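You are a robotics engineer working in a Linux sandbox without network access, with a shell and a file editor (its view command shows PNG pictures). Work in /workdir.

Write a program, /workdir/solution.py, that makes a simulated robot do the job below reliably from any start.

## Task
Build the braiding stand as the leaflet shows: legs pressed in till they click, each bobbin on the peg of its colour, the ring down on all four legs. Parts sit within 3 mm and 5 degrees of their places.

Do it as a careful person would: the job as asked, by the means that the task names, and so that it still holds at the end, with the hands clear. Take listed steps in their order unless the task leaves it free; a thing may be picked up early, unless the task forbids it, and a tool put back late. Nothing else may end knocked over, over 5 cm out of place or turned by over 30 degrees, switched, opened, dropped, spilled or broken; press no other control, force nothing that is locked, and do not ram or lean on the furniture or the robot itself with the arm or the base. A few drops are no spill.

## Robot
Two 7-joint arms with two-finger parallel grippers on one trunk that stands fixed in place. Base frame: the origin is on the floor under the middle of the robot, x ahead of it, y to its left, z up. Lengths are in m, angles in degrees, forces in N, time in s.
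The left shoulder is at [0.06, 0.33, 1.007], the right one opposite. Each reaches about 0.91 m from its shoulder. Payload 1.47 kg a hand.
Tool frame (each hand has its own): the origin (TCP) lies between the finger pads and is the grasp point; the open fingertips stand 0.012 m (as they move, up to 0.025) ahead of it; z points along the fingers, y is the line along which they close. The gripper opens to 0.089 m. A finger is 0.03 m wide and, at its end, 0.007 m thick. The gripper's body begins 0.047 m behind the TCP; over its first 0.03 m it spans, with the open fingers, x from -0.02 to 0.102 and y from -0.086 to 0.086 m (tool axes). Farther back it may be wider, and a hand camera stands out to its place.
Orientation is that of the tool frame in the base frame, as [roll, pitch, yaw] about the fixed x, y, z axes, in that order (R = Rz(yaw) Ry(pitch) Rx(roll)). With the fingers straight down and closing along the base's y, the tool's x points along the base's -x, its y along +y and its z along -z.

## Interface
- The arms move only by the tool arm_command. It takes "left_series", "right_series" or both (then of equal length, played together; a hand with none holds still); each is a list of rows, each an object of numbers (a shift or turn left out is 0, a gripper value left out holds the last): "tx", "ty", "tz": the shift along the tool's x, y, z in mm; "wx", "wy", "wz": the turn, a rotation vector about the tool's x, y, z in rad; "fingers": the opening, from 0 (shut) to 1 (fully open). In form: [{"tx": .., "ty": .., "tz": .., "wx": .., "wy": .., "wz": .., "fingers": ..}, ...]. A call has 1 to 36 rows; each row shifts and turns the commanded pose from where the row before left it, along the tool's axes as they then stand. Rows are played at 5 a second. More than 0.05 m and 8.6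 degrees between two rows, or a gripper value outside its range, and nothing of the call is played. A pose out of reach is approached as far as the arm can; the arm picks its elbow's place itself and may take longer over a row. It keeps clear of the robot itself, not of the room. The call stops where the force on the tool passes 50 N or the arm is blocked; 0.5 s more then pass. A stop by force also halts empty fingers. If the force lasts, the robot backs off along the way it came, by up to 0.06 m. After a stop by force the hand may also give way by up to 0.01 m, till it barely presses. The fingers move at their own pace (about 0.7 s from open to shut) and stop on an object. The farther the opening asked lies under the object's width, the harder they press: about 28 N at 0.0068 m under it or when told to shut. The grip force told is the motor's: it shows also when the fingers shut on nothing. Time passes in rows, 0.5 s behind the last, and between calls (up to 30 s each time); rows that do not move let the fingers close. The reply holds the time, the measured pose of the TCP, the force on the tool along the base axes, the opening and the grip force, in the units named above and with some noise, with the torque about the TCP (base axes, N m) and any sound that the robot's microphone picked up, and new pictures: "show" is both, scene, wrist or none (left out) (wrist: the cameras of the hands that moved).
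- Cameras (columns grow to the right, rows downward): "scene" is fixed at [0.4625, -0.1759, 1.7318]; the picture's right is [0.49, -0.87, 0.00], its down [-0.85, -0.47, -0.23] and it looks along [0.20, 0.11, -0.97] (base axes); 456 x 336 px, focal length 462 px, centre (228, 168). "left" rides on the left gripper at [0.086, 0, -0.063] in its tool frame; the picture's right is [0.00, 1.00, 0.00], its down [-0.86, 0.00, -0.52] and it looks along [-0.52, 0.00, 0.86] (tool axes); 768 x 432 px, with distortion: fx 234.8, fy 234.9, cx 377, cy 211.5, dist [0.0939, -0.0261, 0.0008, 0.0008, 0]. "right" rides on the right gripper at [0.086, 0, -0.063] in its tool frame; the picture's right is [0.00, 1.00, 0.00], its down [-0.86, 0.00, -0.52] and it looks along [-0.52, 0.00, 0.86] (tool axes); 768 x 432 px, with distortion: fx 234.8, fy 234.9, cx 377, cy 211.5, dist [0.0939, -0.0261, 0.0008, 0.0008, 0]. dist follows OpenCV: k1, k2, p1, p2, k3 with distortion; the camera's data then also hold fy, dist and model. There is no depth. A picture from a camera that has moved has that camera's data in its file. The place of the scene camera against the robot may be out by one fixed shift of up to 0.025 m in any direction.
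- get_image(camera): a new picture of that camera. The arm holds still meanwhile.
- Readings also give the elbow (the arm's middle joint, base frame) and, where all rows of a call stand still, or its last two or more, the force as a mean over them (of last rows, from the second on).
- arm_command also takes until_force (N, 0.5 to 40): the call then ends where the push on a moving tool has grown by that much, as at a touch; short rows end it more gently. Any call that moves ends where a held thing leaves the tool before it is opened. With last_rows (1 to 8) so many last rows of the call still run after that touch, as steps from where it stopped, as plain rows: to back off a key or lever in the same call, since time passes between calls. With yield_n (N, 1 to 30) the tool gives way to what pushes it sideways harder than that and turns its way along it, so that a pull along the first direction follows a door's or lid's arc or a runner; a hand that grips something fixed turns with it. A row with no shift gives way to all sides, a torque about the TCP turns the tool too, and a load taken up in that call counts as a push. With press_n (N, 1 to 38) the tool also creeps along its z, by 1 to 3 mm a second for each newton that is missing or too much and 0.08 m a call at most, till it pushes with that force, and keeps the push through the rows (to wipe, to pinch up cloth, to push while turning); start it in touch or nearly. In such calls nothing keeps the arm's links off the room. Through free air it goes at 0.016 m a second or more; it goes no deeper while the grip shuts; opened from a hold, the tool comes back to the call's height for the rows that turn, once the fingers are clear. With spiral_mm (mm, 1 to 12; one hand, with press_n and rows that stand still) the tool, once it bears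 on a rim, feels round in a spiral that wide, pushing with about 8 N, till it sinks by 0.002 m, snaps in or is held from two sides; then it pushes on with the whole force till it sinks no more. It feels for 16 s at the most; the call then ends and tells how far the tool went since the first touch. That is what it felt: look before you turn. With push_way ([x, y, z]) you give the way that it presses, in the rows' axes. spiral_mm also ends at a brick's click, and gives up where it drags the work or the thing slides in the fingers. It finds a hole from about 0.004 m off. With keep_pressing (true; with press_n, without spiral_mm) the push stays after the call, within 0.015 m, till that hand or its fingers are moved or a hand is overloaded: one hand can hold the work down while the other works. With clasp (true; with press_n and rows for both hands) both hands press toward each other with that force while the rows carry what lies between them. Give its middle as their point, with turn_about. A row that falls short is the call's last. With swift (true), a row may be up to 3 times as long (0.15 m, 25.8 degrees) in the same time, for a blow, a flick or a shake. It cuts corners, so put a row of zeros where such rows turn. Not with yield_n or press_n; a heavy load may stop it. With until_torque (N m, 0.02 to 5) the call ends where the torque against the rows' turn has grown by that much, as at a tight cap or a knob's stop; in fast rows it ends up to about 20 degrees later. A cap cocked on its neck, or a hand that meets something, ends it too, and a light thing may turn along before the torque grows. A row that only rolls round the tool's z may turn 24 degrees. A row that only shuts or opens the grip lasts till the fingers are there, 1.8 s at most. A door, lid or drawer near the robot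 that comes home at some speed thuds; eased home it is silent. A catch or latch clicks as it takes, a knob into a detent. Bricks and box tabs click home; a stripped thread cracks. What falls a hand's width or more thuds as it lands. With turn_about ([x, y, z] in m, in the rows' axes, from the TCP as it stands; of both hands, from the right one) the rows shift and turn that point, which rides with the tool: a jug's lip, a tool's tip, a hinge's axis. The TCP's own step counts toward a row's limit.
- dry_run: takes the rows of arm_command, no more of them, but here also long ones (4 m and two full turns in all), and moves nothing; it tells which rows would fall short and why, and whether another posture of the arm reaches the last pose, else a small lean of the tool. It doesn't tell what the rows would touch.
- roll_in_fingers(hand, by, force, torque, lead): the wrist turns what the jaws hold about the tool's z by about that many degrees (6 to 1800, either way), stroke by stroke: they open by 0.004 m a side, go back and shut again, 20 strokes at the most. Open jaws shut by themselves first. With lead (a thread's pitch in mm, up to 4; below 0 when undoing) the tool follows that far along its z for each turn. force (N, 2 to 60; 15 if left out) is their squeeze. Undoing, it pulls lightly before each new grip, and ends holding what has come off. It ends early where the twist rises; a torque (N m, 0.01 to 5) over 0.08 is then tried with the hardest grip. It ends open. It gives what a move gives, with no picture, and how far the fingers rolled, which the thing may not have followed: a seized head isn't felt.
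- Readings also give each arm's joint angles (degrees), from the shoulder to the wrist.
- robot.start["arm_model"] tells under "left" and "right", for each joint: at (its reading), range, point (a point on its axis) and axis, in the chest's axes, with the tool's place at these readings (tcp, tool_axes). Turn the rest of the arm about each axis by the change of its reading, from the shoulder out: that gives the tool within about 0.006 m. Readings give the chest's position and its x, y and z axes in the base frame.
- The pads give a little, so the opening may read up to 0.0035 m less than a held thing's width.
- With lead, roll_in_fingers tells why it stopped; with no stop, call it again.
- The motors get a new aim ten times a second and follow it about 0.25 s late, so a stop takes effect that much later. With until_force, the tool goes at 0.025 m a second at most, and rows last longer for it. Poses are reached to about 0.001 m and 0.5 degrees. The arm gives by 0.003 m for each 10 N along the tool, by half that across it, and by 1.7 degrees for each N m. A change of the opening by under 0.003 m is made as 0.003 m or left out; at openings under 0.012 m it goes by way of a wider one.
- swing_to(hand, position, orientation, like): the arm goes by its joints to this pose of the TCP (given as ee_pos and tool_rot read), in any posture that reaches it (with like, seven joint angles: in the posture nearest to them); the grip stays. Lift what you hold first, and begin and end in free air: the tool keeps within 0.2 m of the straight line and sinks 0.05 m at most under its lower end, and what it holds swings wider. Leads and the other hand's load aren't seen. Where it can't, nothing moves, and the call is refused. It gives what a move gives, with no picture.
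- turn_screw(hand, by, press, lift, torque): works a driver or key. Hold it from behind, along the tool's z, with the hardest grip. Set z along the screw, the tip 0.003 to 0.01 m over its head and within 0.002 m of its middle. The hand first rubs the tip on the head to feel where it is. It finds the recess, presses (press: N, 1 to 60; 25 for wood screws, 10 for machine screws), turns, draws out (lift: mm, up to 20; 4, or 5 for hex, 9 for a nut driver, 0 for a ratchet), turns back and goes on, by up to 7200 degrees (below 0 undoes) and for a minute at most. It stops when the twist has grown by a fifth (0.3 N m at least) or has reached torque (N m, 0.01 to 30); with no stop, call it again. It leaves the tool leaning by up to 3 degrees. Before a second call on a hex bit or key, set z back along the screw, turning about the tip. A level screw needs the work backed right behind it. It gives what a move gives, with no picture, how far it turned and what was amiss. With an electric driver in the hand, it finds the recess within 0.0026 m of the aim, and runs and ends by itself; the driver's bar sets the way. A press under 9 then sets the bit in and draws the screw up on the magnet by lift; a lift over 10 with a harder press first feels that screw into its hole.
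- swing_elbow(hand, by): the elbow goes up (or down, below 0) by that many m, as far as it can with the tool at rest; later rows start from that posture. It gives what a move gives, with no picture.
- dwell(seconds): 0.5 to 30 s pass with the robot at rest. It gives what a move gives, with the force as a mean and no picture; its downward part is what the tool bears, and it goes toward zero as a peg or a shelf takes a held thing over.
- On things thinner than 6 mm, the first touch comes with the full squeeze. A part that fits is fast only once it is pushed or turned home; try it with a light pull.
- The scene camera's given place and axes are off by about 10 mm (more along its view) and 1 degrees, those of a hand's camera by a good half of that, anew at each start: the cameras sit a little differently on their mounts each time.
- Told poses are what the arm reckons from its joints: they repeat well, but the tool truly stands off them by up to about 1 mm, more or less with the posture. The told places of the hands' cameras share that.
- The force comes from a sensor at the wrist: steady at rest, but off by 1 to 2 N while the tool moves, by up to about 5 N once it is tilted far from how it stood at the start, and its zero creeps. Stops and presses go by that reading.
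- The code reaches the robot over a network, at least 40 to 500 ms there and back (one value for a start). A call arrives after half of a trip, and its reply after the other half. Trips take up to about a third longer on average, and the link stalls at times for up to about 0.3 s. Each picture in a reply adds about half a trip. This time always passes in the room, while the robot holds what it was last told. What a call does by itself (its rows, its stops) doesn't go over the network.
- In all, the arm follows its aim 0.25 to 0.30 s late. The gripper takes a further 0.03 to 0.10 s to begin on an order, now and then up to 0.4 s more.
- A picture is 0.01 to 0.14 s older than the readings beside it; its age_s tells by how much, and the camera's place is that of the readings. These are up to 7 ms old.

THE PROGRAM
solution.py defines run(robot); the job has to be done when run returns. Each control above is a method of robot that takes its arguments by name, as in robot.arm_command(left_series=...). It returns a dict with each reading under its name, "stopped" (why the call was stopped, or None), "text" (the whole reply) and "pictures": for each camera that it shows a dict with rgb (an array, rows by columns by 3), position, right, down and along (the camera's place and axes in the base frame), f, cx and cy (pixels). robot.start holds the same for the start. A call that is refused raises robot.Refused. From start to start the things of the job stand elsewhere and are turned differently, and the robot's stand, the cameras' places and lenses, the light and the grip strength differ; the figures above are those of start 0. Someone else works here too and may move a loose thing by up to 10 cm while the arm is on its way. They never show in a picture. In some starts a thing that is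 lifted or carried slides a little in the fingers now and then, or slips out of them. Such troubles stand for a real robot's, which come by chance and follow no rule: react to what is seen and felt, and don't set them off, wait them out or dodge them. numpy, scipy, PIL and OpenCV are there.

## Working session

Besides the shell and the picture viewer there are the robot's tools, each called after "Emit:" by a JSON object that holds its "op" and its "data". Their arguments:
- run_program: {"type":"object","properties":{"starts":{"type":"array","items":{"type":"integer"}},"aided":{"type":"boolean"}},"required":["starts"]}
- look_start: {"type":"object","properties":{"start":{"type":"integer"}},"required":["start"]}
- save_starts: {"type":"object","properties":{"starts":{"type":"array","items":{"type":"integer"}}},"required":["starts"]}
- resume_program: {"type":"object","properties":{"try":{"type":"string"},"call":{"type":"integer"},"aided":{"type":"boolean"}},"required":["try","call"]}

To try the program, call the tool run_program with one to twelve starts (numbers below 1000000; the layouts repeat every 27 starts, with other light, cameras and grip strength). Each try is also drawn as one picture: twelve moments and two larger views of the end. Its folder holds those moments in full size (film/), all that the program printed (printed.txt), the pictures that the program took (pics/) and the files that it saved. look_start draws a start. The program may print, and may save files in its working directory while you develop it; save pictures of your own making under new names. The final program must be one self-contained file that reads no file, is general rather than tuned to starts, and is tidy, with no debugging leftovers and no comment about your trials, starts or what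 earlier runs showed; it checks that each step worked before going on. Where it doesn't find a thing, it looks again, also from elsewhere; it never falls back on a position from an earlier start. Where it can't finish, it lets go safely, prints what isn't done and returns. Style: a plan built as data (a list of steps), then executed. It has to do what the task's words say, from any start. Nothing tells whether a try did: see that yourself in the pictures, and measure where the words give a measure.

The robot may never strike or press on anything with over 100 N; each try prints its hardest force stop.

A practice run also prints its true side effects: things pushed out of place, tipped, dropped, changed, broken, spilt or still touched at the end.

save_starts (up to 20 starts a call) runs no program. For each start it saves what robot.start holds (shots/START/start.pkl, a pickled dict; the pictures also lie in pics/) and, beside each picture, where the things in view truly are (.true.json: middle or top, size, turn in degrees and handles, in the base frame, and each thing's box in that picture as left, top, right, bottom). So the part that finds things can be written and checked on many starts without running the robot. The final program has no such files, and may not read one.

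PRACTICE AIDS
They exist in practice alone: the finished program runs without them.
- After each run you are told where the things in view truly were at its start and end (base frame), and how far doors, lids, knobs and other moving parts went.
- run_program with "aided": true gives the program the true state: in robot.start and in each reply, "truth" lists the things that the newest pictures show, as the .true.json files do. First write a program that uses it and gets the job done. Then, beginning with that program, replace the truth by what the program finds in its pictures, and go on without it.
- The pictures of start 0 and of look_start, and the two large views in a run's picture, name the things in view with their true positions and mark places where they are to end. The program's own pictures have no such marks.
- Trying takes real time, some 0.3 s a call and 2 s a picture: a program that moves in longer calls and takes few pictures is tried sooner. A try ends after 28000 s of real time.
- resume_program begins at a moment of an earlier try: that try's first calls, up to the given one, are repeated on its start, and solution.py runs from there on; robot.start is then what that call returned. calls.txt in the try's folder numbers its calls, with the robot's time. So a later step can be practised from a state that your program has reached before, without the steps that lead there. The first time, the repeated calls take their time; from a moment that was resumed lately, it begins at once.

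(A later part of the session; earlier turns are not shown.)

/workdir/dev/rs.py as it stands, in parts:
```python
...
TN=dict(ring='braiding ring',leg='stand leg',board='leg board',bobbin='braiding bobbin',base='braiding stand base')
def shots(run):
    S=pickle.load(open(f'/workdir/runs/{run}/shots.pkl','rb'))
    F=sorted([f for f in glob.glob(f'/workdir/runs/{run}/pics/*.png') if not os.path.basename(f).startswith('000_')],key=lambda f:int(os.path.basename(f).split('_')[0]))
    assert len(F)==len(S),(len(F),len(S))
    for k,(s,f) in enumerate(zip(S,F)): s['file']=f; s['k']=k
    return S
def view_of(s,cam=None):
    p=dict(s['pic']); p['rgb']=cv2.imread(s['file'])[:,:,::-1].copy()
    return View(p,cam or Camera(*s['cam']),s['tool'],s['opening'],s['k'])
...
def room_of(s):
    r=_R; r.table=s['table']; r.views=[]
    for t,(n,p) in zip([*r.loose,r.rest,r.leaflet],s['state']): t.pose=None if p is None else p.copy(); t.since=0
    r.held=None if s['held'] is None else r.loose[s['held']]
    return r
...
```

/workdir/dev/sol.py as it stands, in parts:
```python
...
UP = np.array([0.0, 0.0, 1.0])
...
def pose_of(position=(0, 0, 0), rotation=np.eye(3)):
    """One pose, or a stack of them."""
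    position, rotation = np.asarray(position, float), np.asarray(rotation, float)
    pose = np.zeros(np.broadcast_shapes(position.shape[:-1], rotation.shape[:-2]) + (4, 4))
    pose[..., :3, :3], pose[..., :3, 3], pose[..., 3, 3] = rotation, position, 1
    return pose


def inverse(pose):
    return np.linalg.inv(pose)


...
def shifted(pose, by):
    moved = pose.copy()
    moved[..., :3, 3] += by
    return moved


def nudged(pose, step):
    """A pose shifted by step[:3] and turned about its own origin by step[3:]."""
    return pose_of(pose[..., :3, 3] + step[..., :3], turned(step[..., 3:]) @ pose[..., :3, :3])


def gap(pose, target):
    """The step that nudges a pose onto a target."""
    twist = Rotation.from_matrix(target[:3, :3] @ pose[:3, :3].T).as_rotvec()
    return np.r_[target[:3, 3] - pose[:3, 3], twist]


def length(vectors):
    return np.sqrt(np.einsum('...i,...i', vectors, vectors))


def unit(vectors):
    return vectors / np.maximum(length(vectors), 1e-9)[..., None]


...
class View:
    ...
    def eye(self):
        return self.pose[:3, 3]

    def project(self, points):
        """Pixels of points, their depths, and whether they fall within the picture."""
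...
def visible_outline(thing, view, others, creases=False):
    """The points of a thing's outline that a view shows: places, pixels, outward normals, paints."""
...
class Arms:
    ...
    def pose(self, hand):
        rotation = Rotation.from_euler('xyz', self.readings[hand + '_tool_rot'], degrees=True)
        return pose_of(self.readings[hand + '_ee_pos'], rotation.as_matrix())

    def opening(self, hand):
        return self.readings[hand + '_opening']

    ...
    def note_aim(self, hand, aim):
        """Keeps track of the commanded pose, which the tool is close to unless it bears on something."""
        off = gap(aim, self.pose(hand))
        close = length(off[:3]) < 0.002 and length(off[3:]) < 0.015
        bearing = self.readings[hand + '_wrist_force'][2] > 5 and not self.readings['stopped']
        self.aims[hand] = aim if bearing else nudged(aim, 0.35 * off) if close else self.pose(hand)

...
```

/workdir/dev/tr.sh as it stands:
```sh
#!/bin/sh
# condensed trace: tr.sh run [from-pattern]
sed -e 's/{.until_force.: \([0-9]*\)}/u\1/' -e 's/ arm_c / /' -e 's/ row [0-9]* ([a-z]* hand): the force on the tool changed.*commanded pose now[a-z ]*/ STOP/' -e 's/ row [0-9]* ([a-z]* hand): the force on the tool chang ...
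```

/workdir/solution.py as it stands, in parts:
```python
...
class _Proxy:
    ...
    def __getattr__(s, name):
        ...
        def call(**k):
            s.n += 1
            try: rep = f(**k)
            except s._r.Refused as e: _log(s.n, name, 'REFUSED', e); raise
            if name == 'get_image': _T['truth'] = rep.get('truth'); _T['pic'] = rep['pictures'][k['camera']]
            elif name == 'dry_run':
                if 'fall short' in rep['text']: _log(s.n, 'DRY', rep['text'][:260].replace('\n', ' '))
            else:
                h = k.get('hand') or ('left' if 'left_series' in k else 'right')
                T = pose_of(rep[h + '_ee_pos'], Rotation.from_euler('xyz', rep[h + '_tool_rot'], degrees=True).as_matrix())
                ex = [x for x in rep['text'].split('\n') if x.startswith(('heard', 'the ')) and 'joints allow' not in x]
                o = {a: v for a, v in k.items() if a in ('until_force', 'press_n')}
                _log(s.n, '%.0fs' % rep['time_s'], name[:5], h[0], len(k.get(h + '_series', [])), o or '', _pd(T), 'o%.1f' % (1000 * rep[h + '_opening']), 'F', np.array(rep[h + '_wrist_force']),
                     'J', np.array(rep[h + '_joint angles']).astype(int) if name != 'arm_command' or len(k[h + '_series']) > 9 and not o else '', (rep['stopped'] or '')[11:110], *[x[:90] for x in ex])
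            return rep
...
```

```bash
cd /workdir; dev/tr.sh 015_start2 | sed -n '/== press in the leg by the green/,/== press in the leg by the yellow/p' | cut -c1-190 | head -120
```

```text
== press in the leg by the green peg
 CHOOSE leg right cost 0.1 final [.5712 .1530 .8163|45.0 40.1 0.0] [.7275 -.1333 .8112|15.0 40.0 0.0] .0216
31 58s swing l 0 [.4596 .3603 1.0203|-14.7 34.9 -0.2] o88.8 F [0.2 -0.9 -0.4] J [-10 -36 1 153 26 33 -41] 
33 62s r 19 [.5712 .1531 1.0192|44.8 40.2 0.0] o40.0 F [0.4 -0.4 -0.7] J [13 24 33 98 -26 22 16] 
 look 10 ?leg err[0.4 -0.7 -0.5] t0.1/0
35 69s r 8 u6 [.5712 .1531 .8864|45.2 40.2 -0.0] o40.0 F [0.7 -0.6 -0.6]
 look 11 leg err[0.2 -1. -0.3] t0.0/0
37 71s r 2 [.5708 .1524 .8767|45.3 40.1 -0.1] o40.0 F [0.5 -0.4 -0.6]
38 74s r 5 u6 [.5699 .1523 .8163|45.3 40.1 -0.1] o40.0 F [0.6 -0.2 -0.5]
39 75s r 1 [.5712 .1524 .8167|45.3 40.1 -0.1] o22.0 F [0.8 -0.1 0.1]
40 77s r 6 [.5703 .1529 .8662|45.2 40.0 0.0] o22.0 F [0.6 -0.3 -1. ]
 held 12 0.62 leg err[1.2 -0.8 -0.6] t0.9/0 chg [1.6 0. 0.1 0.8 -0.3 0. ]
 look 12 
 CHOOSE leg right cost 0.1 final [.5703 .1529 .8662|45.2 40.0 0.0] [.7262 -.1322 .8112|11.1 39.2 -0.5] 0.022
43 82s r 15 [.7259 -.1324 .8965|11.0 39.0 -0.7] o22.0 F [0.5 0.3 -0.2] J [11 29 3 105 -33 7 35] 
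 held 13 0.62 leg err[-0.5 -0.9 0.1] t1.5/1 chg [-1.8 -0.2 0.5 -0.3 1.2 -0. ]
 look 13 base err[-0.3 -0.8 0. ] t0.1/0 y-0.2
45 86s r 3 u6 [.7259 -.1325 .8611|11.0 39.0 -0.7] o22.0 F [0.3 0.3 -0.1]
 held 14 0.62 leg err[-0.4 -1.1 0.5] t1.5/1 chg [0.1 -0.1 0.7 0. 0.1 -0. ]
 look 14 base err[-0.4 -1.1 0.2] t0.1/0 y-0.2
 slide_in [.7273 -.1321 .8097|11.0 40.5 -0.4]
47 89s r 3 u5 [.7275 -.1325 .8375|11.2 40.3 -0.4] o22.0 F [0.3 0.1 -0.3]
48 92s r 11 u5 [.7274 -.1324 .8109|11.2 40.3 -0.4] o22.0 F [0. -0.5 3. ]
49 94s r 12 u18 [.7283 -.1329 .8089|10.8 40.6 0.2] o21.6 F [1. -0.2 -0.1] J STOP: snap
50 95s r 1 [.7272 -.1328 .8087|11.2 40.5 -0.5] o30.4 F [0.5 0.3 -0.2]
51 97s r 5 [.7270 -.1322 .8785|10.8 40.5 -0.4] o30.4 F [0.2 0. -0.1]
 look 15 base err[-0.4 -1.4 0.2] t0.1/0 y-0.2; leg err[-0.8 -1.4 -1.9] t0.0/0
== press in the leg by the blue peg
 CHOOSE leg left cost 0.1 final [.6284 .1557 .8165|-15.0 40.1 0.0] [.7154 -.0544 .8110|-30.0 39.9 0.0] .0216
53 102s r 6 [.7266 -.1308 1.0207|10.8 40.5 -0.4] o30.4 F [0.4 0.1 -0.2]
54 104s swing r 0 [.4594 -.3600 1.0202|15.1 35.3 -0.1] o30.4 F [0.4 0.2 -0.3] J [-10 -37 1 153 26 33 -42] 
56 107s l 10 [.6286 .1557 1.0201|-14.7 40.2 -0.3] o39.6 F [0.4 -0.4 -0.7] J [-15 0 32 125 -6 13 7] 
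 look 16 leg err[-0. -1.1 0.4] t0.0/0
58 114s l 8 u6 [.6282 .1562 .8866|-15.1 39.6 0.3] o40.0 F [0.5 -0.5 -1.1]
 look 17 leg err[-0.6 -1.9 -0.7] t0.1/0
60 116s l 2 [.6273 .1550 .8761|-14.8 40.3 -0.3] o40.0 F [0.1 -0.5 -0.7]
61 119s l 4 u6 [.6273 .1550 .8160|-15.2 40.0 0.3] o39.6 F [0.5 -0.8 -0.7]
62 120s l 1 [.6273 .1554 .8159|-15.2 40.0 0.4] o21.6 F [0.6 -0.2 -0.7]
63 122s l 6 [.6270 .1547 .8658|-15.1 39.8 0.2] o21.6 F [0.4 -0.4 -1.2]
 held 18 0.46 leg err[-0.8 -0. -3.4] t0.3/0 chg [-0.9 -0.9 -2.4 -0.2 0.1 0. ]
 look 18 
 CHOOSE leg left cost 0.1 final [.6270 .1547 .8658|-15.1 39.8 0.2] [.7166 -.0537 .8134|-33.8 40.0 0.3] .0216
66 126s l 12 [.7167 -.0538 .8962|-33.5 39.9 0.2] o21.6 F [0.4 -0.4 -1.1] J [6 45 28 85 -43 16 25] 
 held 19 0.6 leg err[-1. -1.7 0. ] t0.9/0 chg [0.7 -1.6 4.1 -0.3 -1. 0. ]
 look 19 base err[-0.4 -1.2 0.4] t0.0/0 y-0.2
68 130s l 3 u6 [.7171 -.0535 .8631|-34.0 39.9 0.3] o21.6 F [0.6 -0.8 -1.4]
 held 20 0.64 leg err[-1. -1.2 0.2] t0.7/0 chg [-0.3 0.2 0.3 0.3 0.2 0. ]
 look 20 base err[-0.7 -1.5 0.3] t0.0/0 y-0.2
 slide_in [.7158 -.0523 .8092|-33.4 39.4 -0.4]
70 133s l 3 u5 [.7161 -.0525 .8369|-33.3 39.4 -0.1] o21.6 F [0.6 -1.3 -1.6]
71 136s l 11 u5 [.7160 -.0529 .8103|-33.2 39.5 -0.1] o21.6 F [0.4 -1. -0.2] J STOP
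72 139s l 12 u18 [.7161 -.0534 .8102|-33.3 39.9 -0.0] o21.6 F [0.5 -0.6 0.2] J STOP
73 140s l 1 [.7166 -.0533 .8091|-33.1 39.4 -0.4] o29.6 F [0.3 -0.8 -0.9]
74 141s l 5 [.7167 -.0531 .8799|-33.1 39.4 -0.4] o29.6 F [0.5 -0.8 -1. ]
 look 21 base err[-0.6 -1.5 0.4] t0.0/0 y-0.1; leg err[-1.5 -1.1 -1.1] t0.0/0
 PRESS the leg by the blue peg [0.3 -0.5 0. ] False
77 144s l 4 [.7166 -.0533 .9230|-33.1 39.4 -0.3] o29.6 F [0.4 -0.7 -1. ]
78 145s l 4 [.7192 -.0574 .9234|-30.2 25.1 0.2] o0.0 F [0. -0.5 -0.9]
 look 22 base err[-0.4 -1.6 -0. ] t0.0/0 y-0.2; ?leg err[-1.2 -1.2 -1.5] t0.0/0
80 148s l 3 [.7192 -.0567 .9031|-30.1 24.8 0.0] o0.0 F [0.2 -0.4 -0.6]
81 149s l 7 u4 [.7196 -.0570 .8946|-30.1 24.7 -0.0] o0.0 F [0.1 -0.5 0. ] J STOP
82 153s l 18 u27 [.7233 -.0586 .8949|-30.1 26.3 -0.1] o0.0 F [-0.6 -0.3 1.7] J STOP
83 158s l 26 u40 [.7235 -.0582 .8948|-30.1 26.8 -0.2] o0.0 F [-0.3 -0.6 2.1] J STOP
84 159s l 5 [.7237 -.0590 .9634|-30.1 26.3 -0.1] o0.0 F [0.3 -0.6 -0.7]
 look 23 base err[-0.1 -1.5 0.2] t0.0/0 y-0.2; ?leg err[-0.7 -1.1 -0.8] t0.0/0
 PRESS the leg by the blue peg [0. -0. 0.] False
87 161s l 2 [.7198 -.0578 .9635|-30.2 24.5 0.1] o0.0 F [0.6 -0.3 -0.9]
 look 24 base err[-0.1 -1.3 0.1] t0.0/0 y-0.2; leg err[-1.2 -0.5 -1.3] t0.0/0
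89 164s l 3 u6 [.7199 -.0572 .9240|-30.2 24.5 0.1] o0.0 F [0.4 0. 0. ]
 look 25 base err[-0.3 -1.5 0.1] t0.0/0 y-0.2; ?leg err[-1.5 -0.7 -1.2] t0.0/0
91 166s l 3 [.7183 -.0569 .9036|-29.8 25.0 0.4] o0.0 F [0.1 -0.7 -0.6]
92 168s l 7 u4 [.7188 -.0568 .8947|-29.8 25.0 0.3] o0.0 F [0.5 -0.5 0.2] J STOP
93 172s l 18 u27 [.7222 -.0584 .8950|-30.0 26.6 0.0] o0.0 F [-0.2 -0.3 1.2] J STOP
94 177s l 26 u40 [.7215 -.0588 .8948|-30.0 27.0 0.3] o0.0 F [-0.2 -0.1 2.1] J STOP
95 178s l 5 [.7220 -.0590 .9638|-29.8 26.6 0.0] o0.0 F [0.2 -0.8 -0.8]
 look 26 base err[0.1 -1.6 0.2] t0.0/0 y-0.2; ?leg err[-0.5 -1.1 -0.9] t0.0/0
== press in the leg by the yellow peg
```

```bash
cd /workdir; cat > dev/xlib.py <<'EOF'

np.set_printoptions(precision=1, suppress=True, linewidth=200)
class X:
    def __init__(s, robot, hand):
        s.robot, s.h, s.r = robot, hand, robot.start; s.f = open('log.txt', 'w'); s.aim = s.pose(); s.p0 = s.pose()
    def pose(s):
        return pose_of(s.r[s.h + '_ee_pos'], Rotation.from_euler('xyz', s.r[s.h + '_tool_rot'], degrees=True).as_matrix())
    def F(s): return np.array(s.r[s.h + '_wrist_force'])
    def M(s): return np.array(s.r[s.h + '_moment'])
    def log(s, *a): print(*a, file=s.f, flush=True)
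    def show(s, tag=''):
        ex = [x for x in s.r['text'].split('\n') if x.startswith(('heard', 'the ')) and 'joints allow' not in x]
        s.log(tag, '%.1fs' % s.r['time_s'], 'dp', gap(s.p0, s.pose()) * np.repeat([1000, 57.3], 3), 'aim', gap(s.p0, s.aim) * np.repeat([1000, 57.3], 3), 'F', s.F(), 'M', (s.M() * 100).round(), 'o%.1f' % (1000 * s.r[s.h + '_opening']), (s.r['stopped'] or '')[:80], *[e[:140] for e in ex])
    def go(s, poses, tag='', fingers=None, **o):
        rows = []
        for a, b in zip([s.aim, *poses], poses):
            st = gap(np.eye(4), inverse(a) @ b) * np.repeat([1000, 1], 3)
            rows.append(dict(zip(('tx', 'ty', 'tz', 'wx', 'wy', 'wz'), st.tolist())))
        if fingers is not None: rows[0]['fingers'] = fingers
        s.r = s.robot.arm_command(**{s.h + '_series': rows}, **o)
        s.aim = s.pose() if s.r['stopped'] else poses[-1]
        s.show(tag)
        return 'snap' in s.r['text']
EOF
cat dev/sol.py dev/xlib.py > solution.py; cat >> solution.py <<'EOF'
def run(robot):
    x = X(robot, 'left'); x.show('start')
    for f in (10, 20, 30, 38):
        if x.go([x.aim] * 8, 'press%d' % f, press_n=f, yield_n=2, push_way=(-x.pose()[2, :3]).tolist()): break
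    x.go([shifted(x.aim, 0.01 * k * UP) for k in (1, 2, 3, 4, 5)], 'up')
EOF
grep -n "" runs/015_start2/calls.txt | sed -n 70,83p | cut -c1-120
```

```text
70:70 133.3 s arm_command
71:71 136.3 s arm_command
72:72 138.7 s arm_command
73:73 139.7 s arm_command
74:74 141.3 s arm_command
75:75 141.4 s get_image
76:76 142.5 s dry_run
77:77 143.9 s arm_command
78:78 145.3 s arm_command
79:79 145.4 s get_image
80:80 147.5 s arm_command
81:81 149.2 s arm_command
82:82 153.1 s arm_command
83:83 157.6 s arm_command
```

Emit:
{"op": "resume_program", "data": {"try": "015_start2", "call": 81, "aided": true}}

```text
start 2: the program ran to its end; ended at 155 s after 3 calls; force stops 0; side effects: none; picture: runs/016_start2/film.png
truly, at the start (base frame, m): braiding stand base middle [0.686, -0.099, 0.763], turned -81.0 degrees; braiding bobbin middle [0.689, 0.086, 0.771], turned 10.0 degrees; braiding bobbin middle [0.506, -0.062, 0.76], turned 83.0 degrees; braiding bobbin middle [0.747, 0.086, 0.771], turned 60.0 degrees; braiding bobbin middle [0.631, 0.086, 0.771], turned -40.0 degrees; braiding ring middle [0.631, -0.364, 0.776], turned -82.0 degrees; stand leg middle [0.573, 0.156, 0.813], turned -90.0 degrees; stand leg middle [0.631, 0.156, 0.813], turned -90.0 degrees; stand leg middle [0.689, 0.156, 0.813], turned -90.0 degrees; stand leg middle [0.747, 0.156, 0.813], turned -90.0 degrees; leg board middle [0.66, 0.12, 0.755], turned -90.0 degrees; spool pack middle [0.572, 0.425, 0.759], turned -95.0 degrees; spool pack middle [0.66, 0.425, 0.759], turned -84.0 degrees; spool pack middle [0.572, 0.519, 0.759], turned -86.0 degrees; mat middle [0.66, 0.472, 0.742], turned -90.0 degrees; clasp tin middle [0.748, 0.425, 0.756], turned -90.0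 degrees
truly, at the end (base frame, m): braiding stand base middle [0.686, -0.099, 0.763], turned -81.0 degrees; braiding bobbin middle [0.689, 0.086, 0.771], turned 10.0 degrees; braiding bobbin middle [0.506, -0.062, 0.76], turned 83.0 degrees; braiding bobbin middle [0.747, 0.086, 0.771], turned 60.0 degrees; braiding bobbin middle [0.631, 0.086, 0.771], turned -40.0 degrees; braiding ring middle [0.631, -0.364, 0.776], turned -82.0 degrees; stand leg middle [0.731, -0.132, 0.807], turned -130.0 degrees; stand leg middle [0.719, -0.055, 0.807], turned -109.0 degrees; stand leg middle [0.689, 0.155, 0.813], turned -90.0 degrees; stand leg middle [0.747, 0.156, 0.813], turned -90.0 degrees; leaflet middle [0.936, -0.073, 0.873], turned -93.0 degrees; leg board middle [0.66, 0.119, 0.755], turned -90.0 degrees; ring rest middle [0.631, -0.364, 0.753], turned -82.0 degrees; calculator middle [0.3, -0.58, 0.81], turned 174.0 degrees; rubber stamp middle [0.33, -0.7, 0.839], turned -172.0 degrees
```

```bash
cd /workdir; cat runs/016_start2/log.txt
```

```text
start 149.2s dp [0. 0. 0. 0. 0. 0.] aim [0. 0. 0. 0. 0. 0.] F [ 0.1 -0.5  0. ] M [ 5. -1.  3.] o0.0 stopped in row 5 (left hand): the force on the tool changed by as much as was as
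press10 151.4s dp [ 1.9 -1.1 -0.3 -0.5 -0.6  0.1] aim [0. 0. 0. 0. 0. 0.] F [ 0.  -0.6  9.9] M [10.  5.  3.] o0.0 
press20 153.6s dp [ 0.5 -0.3 -1.6 -0.6 -1.   0.1] aim [0. 0. 0. 0. 0. 0.] F [-5.3  3.1 20.8] M [22. 24.  4.] o0.0  heard: snap
up 155.2s dp [-1.1  0.8 27.6 -0.1 -0.3  0. ] aim [ 0.  0. 50.  0.  0.  0.] F [ 0.3 -0.6 -0.7] M [6. 0. 3.] o0.0 
```

```bash
cd /workdir; cat dev/sol.py dev/xlib.py > solution.py; cat >> solution.py <<'EOF'
def run(robot):
    x = X(robot, 'left'); x.show('start')
    def again():
        x.go([shifted(x.aim, 0.01 * k * UP) for k in (1, 2, 3, 4, 5, 5, 5)], 'up')
        x.aim = x.pose()
        x.go([nudged(x.aim, gap(x.aim, shifted(x.p0, 0.004 * UP)) * k / 4) for k in (1, 2, 3, 4, 4, 4)], 'over')
        x.go([shifted(x.aim, -0.002 * k * UP) for k in range(1, 7)], 'touch', until_force=3)
    # closed loop
    for k in range(7):
        F = x.F() - [0.1, -0.5, 0]
        x.go([shifted(x.aim, -0.005 * UP + 0.0008 * F * [1, 1, 0])] * 3, 'cl%d' % k)
    again()
    for f in (10, 20, 30, 38):
        x.go([x.aim] * 10, 'y1 press%d' % f, press_n=f, yield_n=1, push_way=(-x.pose()[2, :3]).tolist())
    again()
    x.go([x.aim] * 15, 'y1 press34', press_n=34, yield_n=1, push_way=(-x.pose()[2, :3]).tolist())
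    again()
    for f in (10, 20, 30):
        x.go([x.aim] * 10, 'press%d' % f, press_n=f, push_way=(-x.pose()[2, :3]).tolist())
    again()
EOF
```

```text
(no output)
```

Emit:
{"op": "resume_program", "data": {"try": "015_start2", "call": 81, "aided": true}}

```text
start 2: the program ran to its end; ended at 203 s after 27 calls; force stops 0; side effects: bs leg2 is still touched; picture: runs/017_start2/film.png
truly, at the start (base frame, m): braiding stand base middle [0.686, -0.099, 0.763], turned -81.0 degrees; braiding bobbin middle [0.689, 0.086, 0.771], turned 10.0 degrees; braiding bobbin middle [0.506, -0.062, 0.76], turned 83.0 degrees; braiding bobbin middle [0.747, 0.086, 0.771], turned 60.0 degrees; braiding bobbin middle [0.631, 0.086, 0.771], turned -40.0 degrees; braiding ring middle [0.631, -0.364, 0.776], turned -82.0 degrees; stand leg middle [0.573, 0.156, 0.813], turned -90.0 degrees; stand leg middle [0.631, 0.156, 0.813], turned -90.0 degrees; stand leg middle [0.689, 0.156, 0.813], turned -90.0 degrees; stand leg middle [0.747, 0.156, 0.813], turned -90.0 degrees; leg board middle [0.66, 0.12, 0.755], turned -90.0 degrees; spool pack middle [0.572, 0.425, 0.759], turned -95.0 degrees; spool pack middle [0.66, 0.425, 0.759], turned -84.0 degrees; spool pack middle [0.572, 0.519, 0.759], turned -86.0 degrees; mat middle [0.66, 0.472, 0.742], turned -90.0 degrees; clasp tin middle [0.748, 0.425, 0.756], turned -90.0 degrees
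truly, at the end (base frame, m): braiding stand base middle [0.686, -0.099, 0.763], turned -81.0 degrees; braiding bobbin middle [0.689, 0.086, 0.771], turned 10.0 degrees; braiding bobbin middle [0.506, -0.062, 0.76], turned 83.0 degrees; braiding bobbin middle [0.747, 0.086, 0.771], turned 60.0 degrees; braiding bobbin middle [0.631, 0.086, 0.771], turned -40.0 degrees; braiding ring middle [0.631, -0.364, 0.776], turned -82.0 degrees; stand leg middle [0.731, -0.132, 0.807], turned -130.0 degrees; stand leg middle [0.719, -0.055, 0.807], turned -109.0 degrees; stand leg middle [0.689, 0.155, 0.813], turned -90.0 degrees; stand leg middle [0.747, 0.156, 0.813], turned -90.0 degrees; leaflet middle [0.936, -0.073, 0.873], turned -93.0 degrees; leg board middle [0.66, 0.119, 0.755], turned -90.0 degrees; ring rest middle [0.631, -0.364, 0.753], turned -82.0 degrees; calculator middle [0.3, -0.58, 0.81], turned 174.0 degrees; rubber stamp middle [0.33, -0.7, 0.839], turned -172.0 degrees
```

```bash
cd /workdir; cat runs/017_start2/log.txt | sed 's/  */ /g'
```

```text
start 149.2s dp [0. 0. 0. 0. 0. 0.] aim [0. 0. 0. 0. 0. 0.] F [ 0.1 -0.5 0. ] M [ 5. -1. 3.] o0.0 stopped in row 5 (left hand): the force on the tool changed by as much as was as
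cl0 150.4s dp [ 0.4 -0.3 -0.1 -0.3 -0.3 -0. ] aim [ 0. 0. -5. 0. 0. 0.] F [-0.1 -0.6 4.8] M [9. 0. 4.] o0.0 
cl1 151.6s dp [ 1.1 -1. -0.2 -0.4 -0.6 0.1] aim [ -0.2 -0.1 -10. 0. 0. 0. ] F [-0.3 -0.5 9.1] M [9. 0. 4.] o0.0 
cl2 152.8s dp [ 1.5 -1.7 -0.5 -0.6 -0.9 0.1] aim [ -0.5 -0.1 -15. 0. 0. 0. ] F [-0.1 -0.6 13.4] M [8. 1. 4.] o0.0 
cl3 154.1s dp [ 2.6 -1.8 -0.7 -0.8 -1.2 0.1] aim [ -0.6 -0.2 -20. 0. 0. 0. ] F [-1. 0.4 18.2] M [ 8. 8. -1.] o0.0 
cl4 155.3s dp [ 2.5 -1.7 -0.8 -1. -1.5 0.1] aim [ -1.5 0.6 -25. 0. 0. 0. ] F [-0.4 0.1 22.5] M [ 8. 10. 0.] o0.0 
cl5 156.5s dp [ 2.7 -1.5 -0.8 -1. -1.6 -0. ] aim [ -1.9 1. -30. 0. 0. 0. ] F [-2.5 1.9 27.6] M [12. 16. -5.] o0.0 
cl6 157.8s dp [-0.3 0.2 -1.5 -1. -1.7 0.1] aim [ -4. 3. -35. 0. 0. 0.] F [-5.9 3.6 32.7] M [22. 25. 3.] o0.0 heard: snap
up 159.8s dp [-3.7 3.1 14.4 -0.1 -0.1 0. ] aim [-4. 3. 15. 0. 0. 0.] F [ 0.3 -0.3 -0.8] M [ 1. -1. 0.] o0.0 
over 161.6s dp [ 0.1 -0.1 4. -0.1 -0.1 0. ] aim [ 0. 0. 4. 0. -0. -0.] F [ 0.4 -0.6 -0.2] M [7. 3. 2.] o0.0 
touch 163.4s dp [ 0.4 -0.1 -1.5 0. 0. 0. ] aim [ 0.4 -0.1 -1.5 0. 0. 0. ] F [-0.2 -0.4 0.3] M [ 7. -1. 3.] o0.0 stopped in row 6 (left hand): the force on the tool changed by as much as was as
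y1 press10 166.2s dp [ 0.3 -0.1 -1.6 -0.3 -0.3 0.1] aim [ 0.4 -0.1 -1.5 0. 0. 0. ] F [ 0.8 -0.8 9.8] M [10. 1. 2.] o0.0 
y1 press20 168.8s dp [ 0.2 0. -1.6 -0.4 -0.7 0.2] aim [ 0.4 -0.1 -1.5 0. 0. 0. ] F [ 1. -1.4 19.9] M [11. 6. 1.] o0.0 
y1 press30 171.5s dp [ 0.2 0. -1.7 -0.6 -0.6 -0.1] aim [ 0.4 -0.1 -1.5 0. 0. 0. ] F [ 1.1 -0.3 29.4] M [ 8. 11. -3.] o0.0 
y1 press38 174.6s dp [ 0.4 -0.1 -1.4 -0.6 -0.8 -0.2] aim [ 0.4 -0.1 -1.4 -0.6 -0.8 -0.2] F [-0.1 -0.4 1.4] M [6. 0. 3.] o0.0 stopped in row 10 (left hand): the arm was blocked; the commanded pose is now th
up 176.6s dp [ 0.4 0.3 48. -0.6 -0.9 -0.3] aim [ 0.4 -0.1 48.6 -0.6 -0.8 -0.2] F [ 0.6 -0.7 -0.3] M [9. 5. 2.] o0.0 
over 178.5s dp [ 0.2 -0.1 3.8 -0.1 0. 0.2] aim [ 0. 0. 4. -0. -0. 0.] F [ 0.5 -0.6 -0.5] M [6. 3. 2.] o0.0 
touch 180.1s dp [ 0.3 -0.5 -1.4 -0.1 0. 0.2] aim [ 0.3 -0.5 -1.4 -0.1 0. 0.2] F [ 0.2 -0.5 -0.1] M [8. 2. 3.] o0.0 stopped in row 5 (left hand): the force on the tool changed by as much as was as
y1 press34 184.2s dp [ 0.4 -0.5 -1.4 -0.5 -0.9 0.2] aim [ 0.4 -0.5 -1.4 -0.5 -0.9 0.2] F [-0.2 -0.8 1.4] M [10. 5. 4.] o0.0 stopped in row 15 (left hand): the arm was blocked; the commanded pose is now th
up 186.2s dp [ 0. -0.1 47.6 -0.6 -1. 0.2] aim [ 0.4 -0.5 48.6 -0.5 -0.9 0.2] F [ 0.5 -0.6 -0.5] M [7. 3. 2.] o0.0 
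over 188.1s dp [ 0.1 0.1 4.2 0.1 0. -0.3] aim [ 0. 0. 4. 0. -0. 0.] F [ 0. -0.9 -0.5] M [10. -2. 6.] o0.0 
touch 189.6s dp [ 0.2 -0.2 -1.5 0.1 0. -0.3] aim [ 0.2 -0.2 -1.5 0.1 0. -0.3] F [ 0.6 -0.2 0.3] M [1. 6. 0.] o0.0 stopped in row 5 (left hand): the force on the tool changed by as much as was as
press10 192.3s dp [ 0.2 -0.3 -1.6 0.1 -0.2 -0.2] aim [ 0.2 -0.2 -1.5 0.1 0. -0.3] F [-3.3 2.3 9.5] M [11. 19. 0.] o0.0 
press20 194.9s dp [ 0.3 -0.3 -1.6 -0. -0.4 -0.1] aim [ 0.2 -0.2 -1.5 0.1 0. -0.3] F [-8.5 6. 19.8] M [22. 36. -1.] o0.0 
press30 197.5s dp [ 0.4 -0.4 -1.7 -0.2 -0.7 -0.1] aim [ 0.2 -0.2 -1.5 0.1 0. -0.3] F [-14.3 9.7 30.2] M [35. 53. 0.] o0.0 
up 199.6s dp [ 0.2 -0.2 19.7 -0.1 -0. -0.1] aim [ 0.2 -0.2 48.5 0.1 0. -0.3] F [ 0.3 -0.3 -0.7] M [2. 0. 1.] o0.0 
over 201.4s dp [-0.1 -0.1 4.1 -0.1 0. -0.1] aim [ 0. 0. 4. -0. 0. 0.] F [ 0.2 -0.7 -0.6] M [ 6. -1. 4.] o0.0 
touch 203.1s dp [ 0. -0.1 -1.4 -0.1 0. -0.1] aim [ 0. -0.1 -1.4 -0.1 0. -0.1] F [ 0.2 -0.6 0.3] M [7. 2. 3.] o0.0 stopped in row 6 (left hand): the force on the tool changed by as much as was as
```

```bash
cd /workdir; dev/tr.sh 015_start0 | sed -n '/== put the red/,$p' | grep -v "^[0-9]* [0-9]*s swing" | cut -c1-170 | head -90
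```

```text
== put the red bobbin on its peg
 CHOOSE red bobbin left cost 2.5 final [.6846 -.0110 .7871|-30.0 40.0 0.0] [.5891 -.1038 .7999|-45.0 40.0 -0.1] .0356
202 383s r 6 [.5819 -.2551 1.0203|22.2 40.5 -0.0] o42.8 F [0.3 0.1 0.8]
205 390s l 16 [.6841 -.0111 1.0202|-29.8 39.8 -0.1] o52.4 F [1.3 1.3 -0.1] J [8 23 22 96 -16 22 9] 
 look 56 red bobbin err[-0.4 -0.1 0.3] t0.0/0
207 398s l 10 u6 [.6842 -.0112 .8573|-29.9 39.9 -0.1] o52.4 F [1.1 1.3 0. ]
 look 57 red bobbin err[-0.8 -0.2 0.9] t0.0/0
209 400s l 2 [.6844 -.0114 .8482|-29.9 39.9 -0.1] o52.4 F [1.4 1.1 -0.6]
210 403s l 5 u6 [.6844 -.0119 .7879|-29.9 39.9 0.0] o52.4 F [1. 1.1 -0.3]
211 404s l 1 [.6845 -.0117 .7881|-30.3 39.9 -0.1] o35.7 F [0.8 1. -0.2]
212 406s l 6 [.6842 -.0117 .8377|-30.3 40.0 0.0] o35.7 F [1. 1.2 -0.6]
 held 58 0.7 red bobbin err[-0.7 0.2 0.6] t3.3/0 chg [-0.7 -0.5 -0.3 1.7 2.8 -0. ]
 look 58 
 CHOOSE red bobbin left cost 0.4 final [.6842 -.0117 .8377|-30.3 40.0 0.0] [.5891 -.1030 .8000|-43.0 43.3 -0.1] .0357
215 409s l 9 [.6608 -.0330 .8795|-33.4 40.9 0.2] o0.0 F [1.5 1.7 -0.7] J row 5 (left hand): the held thing left the tool; the commanded pose is now the measured one
 MISHAP the red bobbin has slipped out of the fingers
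 find 0 red bobbin LOST
217 410s l 3 [.6605 -.0327 .9204|-33.4 40.9 0.0] o0.0 F [1. 1.5 -0.5]
218 412s l 6 [.6317 -.1139 .9200|-45.1 24.9 0.4] o88.7 F [0.8 1. -0.4]
 look 59 
 find 1 red bobbin LOST
221 414s l 2 [.6319 -.1135 .9406|-45.1 24.9 0.4] o88.7 F [1.1 0.5 -0.3]
222 417s l 13 [.5223 -.1033 .9405|5.1 52.0 -0.2] o88.7 F [0.8 0.9 -0.3] J [64 20 -12 108 -67 42 108] 
 look 60 
 find 2 red bobbin err[0.6 0.2 1.5] t85.7/90
 CHOOSE red bobbin right cost 13.5 final [.7092 -.0249 .7819|0.5 54.3 -0.0] [.5945 -.0943 .7946|75.0 -40.0 0.0] .0356
224 424s l 4 [.5223 -.1033 1.0204|5.0 51.9 -0.1] o88.7 F [0.6 0.8 -0.5]
227 432s r 15 [.7088 -.0248 1.0195|0.6 54.1 0.1] o52.7 F [0.6 0.2 0.5] J [-104 -36 123 102 1 7 36] 
 look 61 red bobbin err[0.4 0.2 1.7] t86.2/90
229 440s r 10 u6 [.7093 -.0254 .8517|0.6 54.2 0.1] o52.7 F [0.5 0. 0.6]
 look 62 red bobbin err[0.7 0.5 0.9] t87.1/90
231 441s r 2 [.7088 -.0248 .8413|2.1 53.0 0.1] o52.7 F [0.2 0.3 0.5]
232 444s r 4 u6 [.7097 -.0256 .7817|2.1 53.1 0.1] o52.7 F [0.5 0. 0.7]
233 446s r 1 [.7098 -.0254 .7822|2.5 52.7 -0.4] o36.0 F [0.4 -0.3 3. ]
234 447s r 6 [.7100 -.0253 .8320|2.4 52.7 -0.3] o36.0 F [0.5 0.3 0.3]
 held 63 0.56 red bobbin err[-0. -0.2 0.9] t88.5/90 chg [-1.1 -0.3 -1.4 -0. 1.2 -0. ]
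 look 63 
 CHOOSE red bobbin right cost 8.6 final [.7100 -.0253 .8320|2.4 52.7 -0.3] [.5921 -.0928 .7937|85.7 -38.9 0.1] 0.036
237 455s r 29 [.5921 -.0924 .9189|85.8 -39.2 0.2] o36.0 F [0.3 0.4 -0.5] J [-126 -51 147 59 -7 95 -58] 
 held 64 0.54 red bobbin err[0.2 0.3 1.3] t6.9/2 chg [-0.1 1.1 0.9 -6.5 0.5 0. ]
 look 64 base err[0. 1. 0.4] t0.2/0 y0.2
239 460s r 5 u6 [.5919 -.0920 .8439|85.6 -38.7 0.1] o36.0 F [0.1 0.4 -0.2]
 held 65 0.49 red bobbin err[-0.1 -1.5 1.1] t4.6/1 chg [-0.1 -2.3 -0.1 1.8 -0.2 -0. ]
 look 65 base err[0.4 0.5 0.7] t0.1/0 y0.2
 CHOOSE red bobbin right cost 7.8 final [.5919 -.0920 .8439|85.6 -38.7 0.1] [.5928 -.0921 .7949|85.7 -34.0 0.1] 0.036
242 462s r 2 [.5924 -.0919 .8446|85.4 -34.3 -0.3] o36.0 F [0.6 0.5 -0.3]
 held 66 0.52 red bobbin err[0.7 -1. 0.5] t1.4/3 chg [0.2 -0.3 -0.2 1.5 -0.2 0. ]
 look 66 base err[0.4 0.2 0.7] t0.1/0 y0.2
 slide_in [.5927 -.0918 .7947|85.8 -35.6 0.2]
244 464s r 2 u5 [.5929 -.0918 .8288|85.7 -35.6 0.3] o36.0 F [0.1 0.7 -0.1]
245 467s r 14 u5 [.5926 -.0935 .8142|85.7 -35.7 0.3] o36.0 F [0.4 -1.8 -1.3] J STOP
246 485s r 5 {'press_n': 14} [.5881 -.0880 .7940|84.7 -36.2 0.1] o36.0 F [0.6 0.4 9.9] J the right tool went since the first touch: [-.0052, .0048, -.0008]
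247 487s r 1 [.5880 -.0879 .7939|84.7 -36.2 0.1] o42.8 F [0.3 0.7 0.2]
248 488s r 5 [.5864 -.0893 .8585|85.0 -35.7 0.5] o42.8 F [0. 0.6 -0.3]
 look 67 ?base err[5.4 -4.8 0.7] t0.1/0 y0.2; ?red bobbin LOST LOST red bobbin
 MISHAP the red bobbin is not where it was
 find 1 red bobbin LOST
251 490s r 4 [.5861 -.0896 .9202|84.9 -35.7 0.5] o42.8 F [0.3 0.8 0.5]
252 495s r 16 [.6324 -.2530 .9210|45.3 25.0 -0.3] o88.7 F [0.5 0.5 1. ] J [-139 -15 140 115 42 40 -71] 
 look 68 
 find 2 red bobbin err[0.9 -0.1 0.5] t0.2/0
 CHOOSE red bobbin left cost 2.7 final [.5847 -.0988 .8003|-45.0 39.8 0.0] [.5897 -.1039 .8007|-45.0 39.9 0.0] .0356
254 498s r 5 [.6324 -.2530 1.0212|45.4 25.0 -0.3] o88.7 F [0.5 0.2 0.7]
257 506s l 17 [.5838 -.0996 1.0200|-45.1 39.7 0.2] o52.7 F [1.1 1.4 -0.3] J [12 17 27 105 -9 19 0] 
 look 69 red bobbin err[0.5 0. 0.4] t0.0/0
259 513s l 9 u6 [.5837 -.0999 .8700|-45.1 39.7 0.2] o52.7 F [0.7 1.4 -0.5]
 look 70 red bobbin err[0.1 -0. 1.1] t0.0/0 LOST base LOST leg LOST leg LOST leg LOST leg LOST green bobbin LOST blue bobbin LOST yellow bobbin
261 515s l 2 [.5825 -.0990 .8607|-45.0 40.2 -0.0] o52.7 F [0.9 1.2 -0.2]
262 518s l 4 u6 [.5832 -.0987 .8008|-45.0 40.2 -0.0] o52.7 F [1.2 1.7 -0.4]
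263 519s l 1 [.5830 -.0987 .8008|-45.0 40.2 0.1] o35.7 F [1.1 1.9 -0.2]
264 521s l 6 [.5828 -.0993 .8508|-45.2 39.9 -0.3] o35.7 F [0.9 1.4 -0.6]
 held 71 0.72 red bobbin err[-1.5 -0.2 0.4] t3.0/1 chg [-0.5 -1.6 -0.5 2.1 2. -0. ]
 look 71 
 find 2 base LOST
 look 72 
 find 3 base LOST
268 531s l 14 [.6226 .0563 .9704|-5.3 24.7 0.1] o35.7 F [0.6 0.7 -0.5] J [21 15 7 105 -18 37 35] 
 held 73 0.65 red bobbin err[-0.7 -0.5 1.3] t18.6/16 chg [0.3 0.6 0.7 0.1 0.4 -0. ]
 look 73 
 find 4 base LOST
271 539s l 14 [.6628 .1069 .9705|-65.1 55.3 0.1] o35.7 F [0.7 1.9 -0.4] J [-47 39 70 112 26 19 -82] 
 held 74 0.71 red bobbin err[-1.4 0.2 1.5] t11.6/14 chg [-0.8 -1.1 -3. 0.4 0.2 0. ]
 look 74 
 find 5 base LOST
274 548s l 10 [.7217 -.0848 .9707|-20.1 39.9 0.0] o35.7 F [0.5 1.6 -0.5] J [46 40 -18 77 3 24 13] 
 held 75 0.69 red bobbin err[-0.9 -0.9 1.3] t3.9/1 chg [0.5 1.1 -0.8 0. 0.1 0. ]
 look 75 
 find 6 base LOST
277 558s l 12 [.6813 .2160 .9702|0.2 35.1 -0.1] o35.7 F [0.6 0.4 -0.9] J [40 14 -30 116 -1 17 14] 
 held 76 0.73 red bobbin err[0.5 -0.8 1.5] t7.0/6 chg [0.9 0.1 1. 0. -1.7 0. ]
```

```bash
cd /workdir/dev; tail -1 ../runs/015_start2/trace.txt; cat data.py | head -60
```

```text
real 656.6211516857147 cpu 82.798883765
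import pickle,glob,numpy as np,sys,os
sys.path.insert(0,'/workdir/dev')
os.system('cat /workdir/src/[a-z]_*.py > /workdir/dev/sol.py')
from sol import *
import sol
np.set_printoptions(precision=4,suppress=True,linewidth=170)
_s=pickle.load(open('/workdir/shots/0/start.pkl','rb'))
def campose(p): return pose_of(p['position'],Rotation.from_matrix(np.column_stack([p['right'],p['down'],p['along']])).as_matrix())
MOUNT=inverse(pose_of(_s['left_ee_pos'],Rotation.from_euler('xyz',_s['left_tool_rot'],degrees=True).as_matrix()))@campose(_s['pictures']['left'])
def toolpose(p): return campose(p)@inverse(MOUNT)
SURVEYS=[1,5,6,12,13,17,18,19,21,22,23,24]
def log(name): return pickle.load(open(f'/workdir/runs/{name}/log.pkl','rb'))
def truth(L):
    out={}
    for t,c,r in L:
        for th in r['truth']: out[(th['name'],tuple(th['centre']))]=th
    return list(out.values())
PAL=np.array([(200,200,200),(120,180,230),(30,60,110),(0,0,255),(0,200,0),(255,60,0),(0,230,255),(255,0,255),(255,255,255)],float)
def classimg(v):
    return np.clip(np.einsum('kij,kc->ijc',v.matches[:7],PAL[:7]),0,255).astype(np.uint8)
def draw(v,things,sc=1,gain=1.3):
    im=cv2.resize(np.clip(v.rgb[:,:,::-1]*gain,0,255).astype(np.uint8),None,fx=sc,fy=sc,interpolation=cv2.INTER_CUBIC)
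    things=[t for t in things if t.pose is not None]
    for t in things:
        m=match_edges(t,v,[o for o in things if o is not t],2)
        if m is None: continue
        uv=v.project(m[0])[0]
        for q,e,w in zip(uv,m[2],m[3]):
            good=np.linalg.norm(q-e)<1.2 and w>0.25
            cv2.circle(im,tuple(((q+0.5)*sc-0.5).round().astype(int).tolist()),0 if sc<2 else 1,(0,255,0) if good else (0,0,255),-1)
    return im
def views_of(L,cams=None,opening=0.0887):
    cams=cams or {'left':Camera(np.eye(4)),'right':Camera(np.eye(4))}
    return [View(r['pictures'][c],cams[c],toolpose(r['pictures'][c]),opening,i) for i,(t,c,r) in enumerate(L) if c!='scene'],cams
```

```bash
cd /workdir/dev; cat > h5.py <<'EOF'
from rs import *
def over(v,t,sc=7,half=(62,52)):
    c=v.project(t.pose[None,:3,3])[0][0].astype(int); x0,y0=c[0]-half[0],c[1]-half[1]
    im=cv2.resize(np.clip(v.rgb[y0:y0+2*half[1],x0:x0+2*half[0],::-1]*1.2,0,255).astype(np.uint8),None,fx=sc,fy=sc,interpolation=cv2.INTER_CUBIC)
    v.carried=[]
    p,px,n,pa=visible_outline(t,v,[],creases=True)
    for q in px: cv2.circle(im,tuple(((q-[x0,y0]+0.5)*sc-0.5).round().astype(int).tolist()),1,(0,255,0),-1)
    return im
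if __name__=='__main__':
    S=shots('015_start0'); s=S[58]; r=room_of(s); v=view_of(s); t=r.held
    x=min([x for x in s['truth'] if x['name']==TN['bobbin']],key=lambda x:length(x['centre']-t.pose[:3,3]))
    a=over(v,t); t.pose=pose_of(x['centre']); b=over(v,t)
    cv2.imwrite('../v/h5.png',np.hstack([a,b]))
EOF
python3 h5.py
```

```text
(no output)
```

View /workdir/v/h5.png

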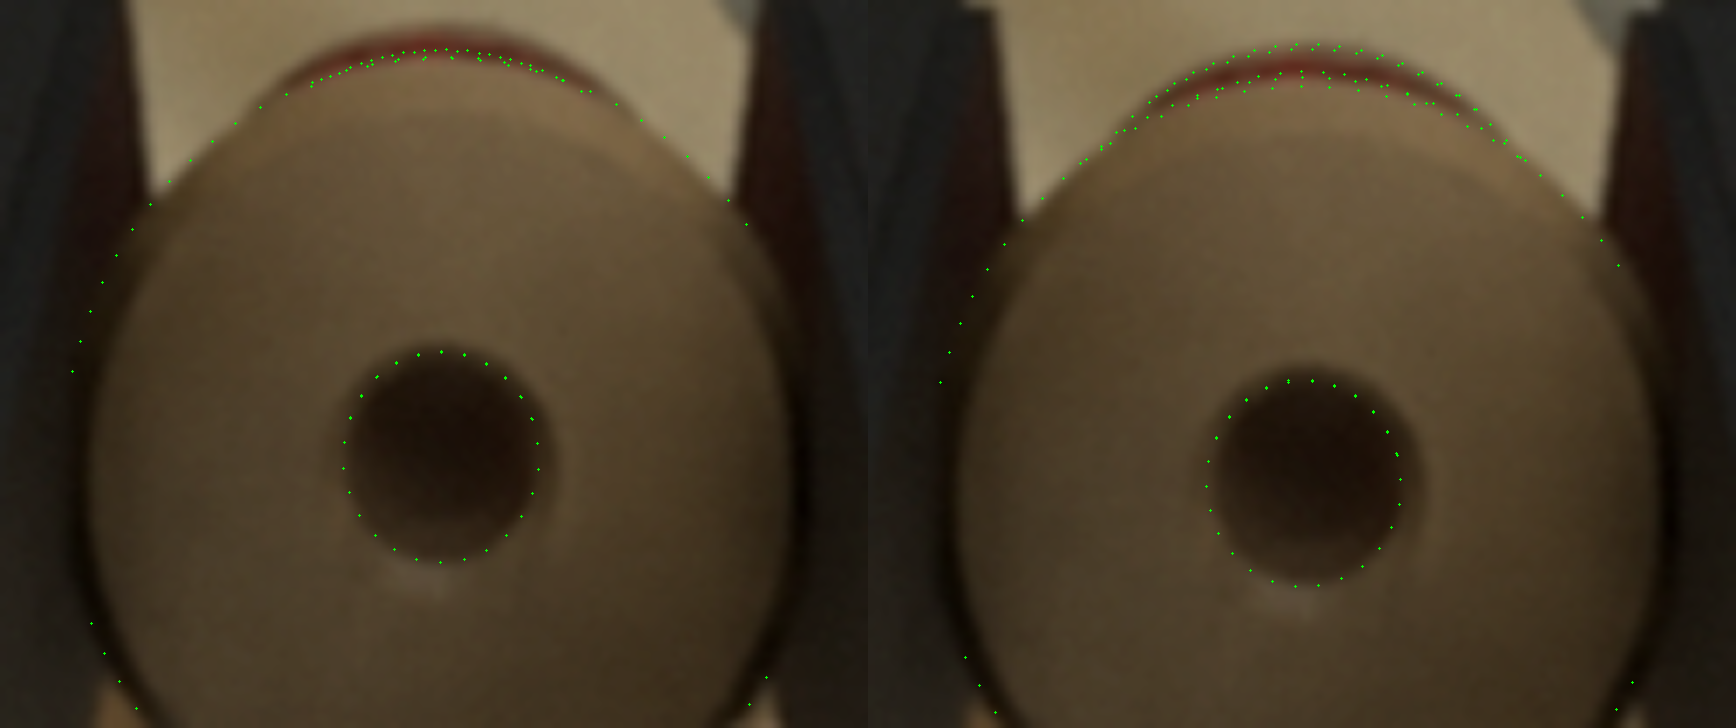

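```bash
cd /workdir; cat dev/sol.py dev/xlib.py > solution.py; cat >> solution.py <<'EOF'
def run(robot):
    x = X(robot, 'left'); x.show('start')
    start, rest = x.pose(), x.F()
    back = unit((np.array([0.06, 0.33, 0]) - start[:3, 3]) * [1, 1, 0])
    step = np.r_[0.004 * (0.2 * back - UP), 0, 0, 0]
    for k in range(1, 9):
        if x.go([nudged(start, k * step)] * 2, 'cl%d' % k): break
        miss = gap(x.pose(), start) + np.r_[0.0004 * (x.F() - rest), 0, 0, 0]
        step += miss * [1, 1, 0, 1, 1, 1] / k
    x.go([start] * 2, 'rest')
EOF
```

```text
(no output)
```

Emit:
{"op": "resume_program", "data": {"try": "015_start2", "call": 81, "aided": true}}

```text
start 2: the program ran to its end; ended at 156 s after 7 calls; force stops 0; side effects: none; picture: runs/018_start2/film.png
truly, at the start (base frame, m): braiding stand base middle [0.686, -0.099, 0.763], turned -81.0 degrees; braiding bobbin middle [0.689, 0.086, 0.771], turned 10.0 degrees; braiding bobbin middle [0.506, -0.062, 0.76], turned 83.0 degrees; braiding bobbin middle [0.747, 0.086, 0.771], turned 60.0 degrees; braiding bobbin middle [0.631, 0.086, 0.771], turned -40.0 degrees; braiding ring middle [0.631, -0.364, 0.776], turned -82.0 degrees; stand leg middle [0.573, 0.156, 0.813], turned -90.0 degrees; stand leg middle [0.631, 0.156, 0.813], turned -90.0 degrees; stand leg middle [0.689, 0.156, 0.813], turned -90.0 degrees; stand leg middle [0.747, 0.156, 0.813], turned -90.0 degrees; leg board middle [0.66, 0.12, 0.755], turned -90.0 degrees; spool pack middle [0.572, 0.425, 0.759], turned -95.0 degrees; spool pack middle [0.66, 0.425, 0.759], turned -84.0 degrees; spool pack middle [0.572, 0.519, 0.759], turned -86.0 degrees; mat middle [0.66, 0.472, 0.742], turned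 -90.0 degrees; clasp tin middle [0.748, 0.425, 0.756], turned -90.0 degrees
truly, at the end (base frame, m): braiding stand base middle [0.686, -0.099, 0.763], turned -81.0 degrees; braiding bobbin middle [0.689, 0.086, 0.771], turned 10.0 degrees; braiding bobbin middle [0.506, -0.062, 0.76], turned 83.0 degrees; braiding bobbin middle [0.747, 0.086, 0.771], turned 60.0 degrees; braiding bobbin middle [0.631, 0.086, 0.771], turned -40.0 degrees; braiding ring middle [0.631, -0.364, 0.776], turned -82.0 degrees; stand leg middle [0.731, -0.132, 0.807], turned -130.0 degrees; stand leg middle [0.719, -0.055, 0.807], turned -109.0 degrees; stand leg middle [0.689, 0.155, 0.813], turned -90.0 degrees; stand leg middle [0.747, 0.156, 0.813], turned -90.0 degrees; leaflet middle [0.936, -0.073, 0.873], turned -93.0 degrees; leg board middle [0.66, 0.119, 0.755], turned -90.0 degrees; ring rest middle [0.631, -0.364, 0.753], turned -82.0 degrees; calculator middle [0.3, -0.58, 0.81], turned 174.0 degrees; rubber stamp middle [0.33, -0.7, 0.839], turned -172.0 degrees
```

Emit:
{"op": "resume_program", "data": {"try": "015_start2", "call": 71, "aided": true}}

```text
start 2: the program ran to its end; ended at 144 s after 7 calls; force stops 0; side effects: bs leg2 is still touched; picture: runs/019_start2/film.png
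truly, at the start (base frame, m): braiding stand base middle [0.686, -0.099, 0.763], turned -81.0 degrees; braiding bobbin middle [0.689, 0.086, 0.771], turned 10.0 degrees; braiding bobbin middle [0.506, -0.062, 0.76], turned 83.0 degrees; braiding bobbin middle [0.747, 0.086, 0.771], turned 60.0 degrees; braiding bobbin middle [0.631, 0.086, 0.771], turned -40.0 degrees; braiding ring middle [0.631, -0.364, 0.776], turned -82.0 degrees; stand leg middle [0.573, 0.156, 0.813], turned -90.0 degrees; stand leg middle [0.631, 0.156, 0.813], turned -90.0 degrees; stand leg middle [0.689, 0.156, 0.813], turned -90.0 degrees; stand leg middle [0.747, 0.156, 0.813], turned -90.0 degrees; leg board middle [0.66, 0.12, 0.755], turned -90.0 degrees; spool pack middle [0.572, 0.425, 0.759], turned -95.0 degrees; spool pack middle [0.66, 0.425, 0.759], turned -84.0 degrees; spool pack middle [0.572, 0.519, 0.759], turned -86.0 degrees; mat middle [0.66, 0.472, 0.742], turned -90.0 degrees; clasp tin middle [0.748, 0.425, 0.756], turned -90.0 degrees
truly, at the end (base frame, m): braiding stand base middle [0.686, -0.099, 0.763], turned -81.0 degrees; braiding bobbin middle [0.689, 0.086, 0.771], turned 10.0 degrees; braiding bobbin middle [0.506, -0.062, 0.76], turned 83.0 degrees; braiding bobbin middle [0.747, 0.086, 0.771], turned 60.0 degrees; braiding bobbin middle [0.631, 0.086, 0.771], turned -40.0 degrees; braiding ring middle [0.631, -0.364, 0.776], turned -82.0 degrees; stand leg middle [0.731, -0.132, 0.807], turned -130.0 degrees; stand leg middle [0.719, -0.055, 0.807], turned -110.0 degrees; stand leg middle [0.689, 0.155, 0.813], turned -90.0 degrees; stand leg middle [0.747, 0.156, 0.813], turned -90.0 degrees; leg board middle [0.66, 0.119, 0.755], turned -90.0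 degrees; leaflet middle [0.936, -0.073, 0.873], turned -93.0 degrees; ring rest middle [0.631, -0.364, 0.753], turned -82.0 degrees; calculator middle [0.3, -0.58, 0.81], turned 174.0 degrees; rubber stamp middle [0.33, -0.7, 0.839], turned -172.0 degrees
```

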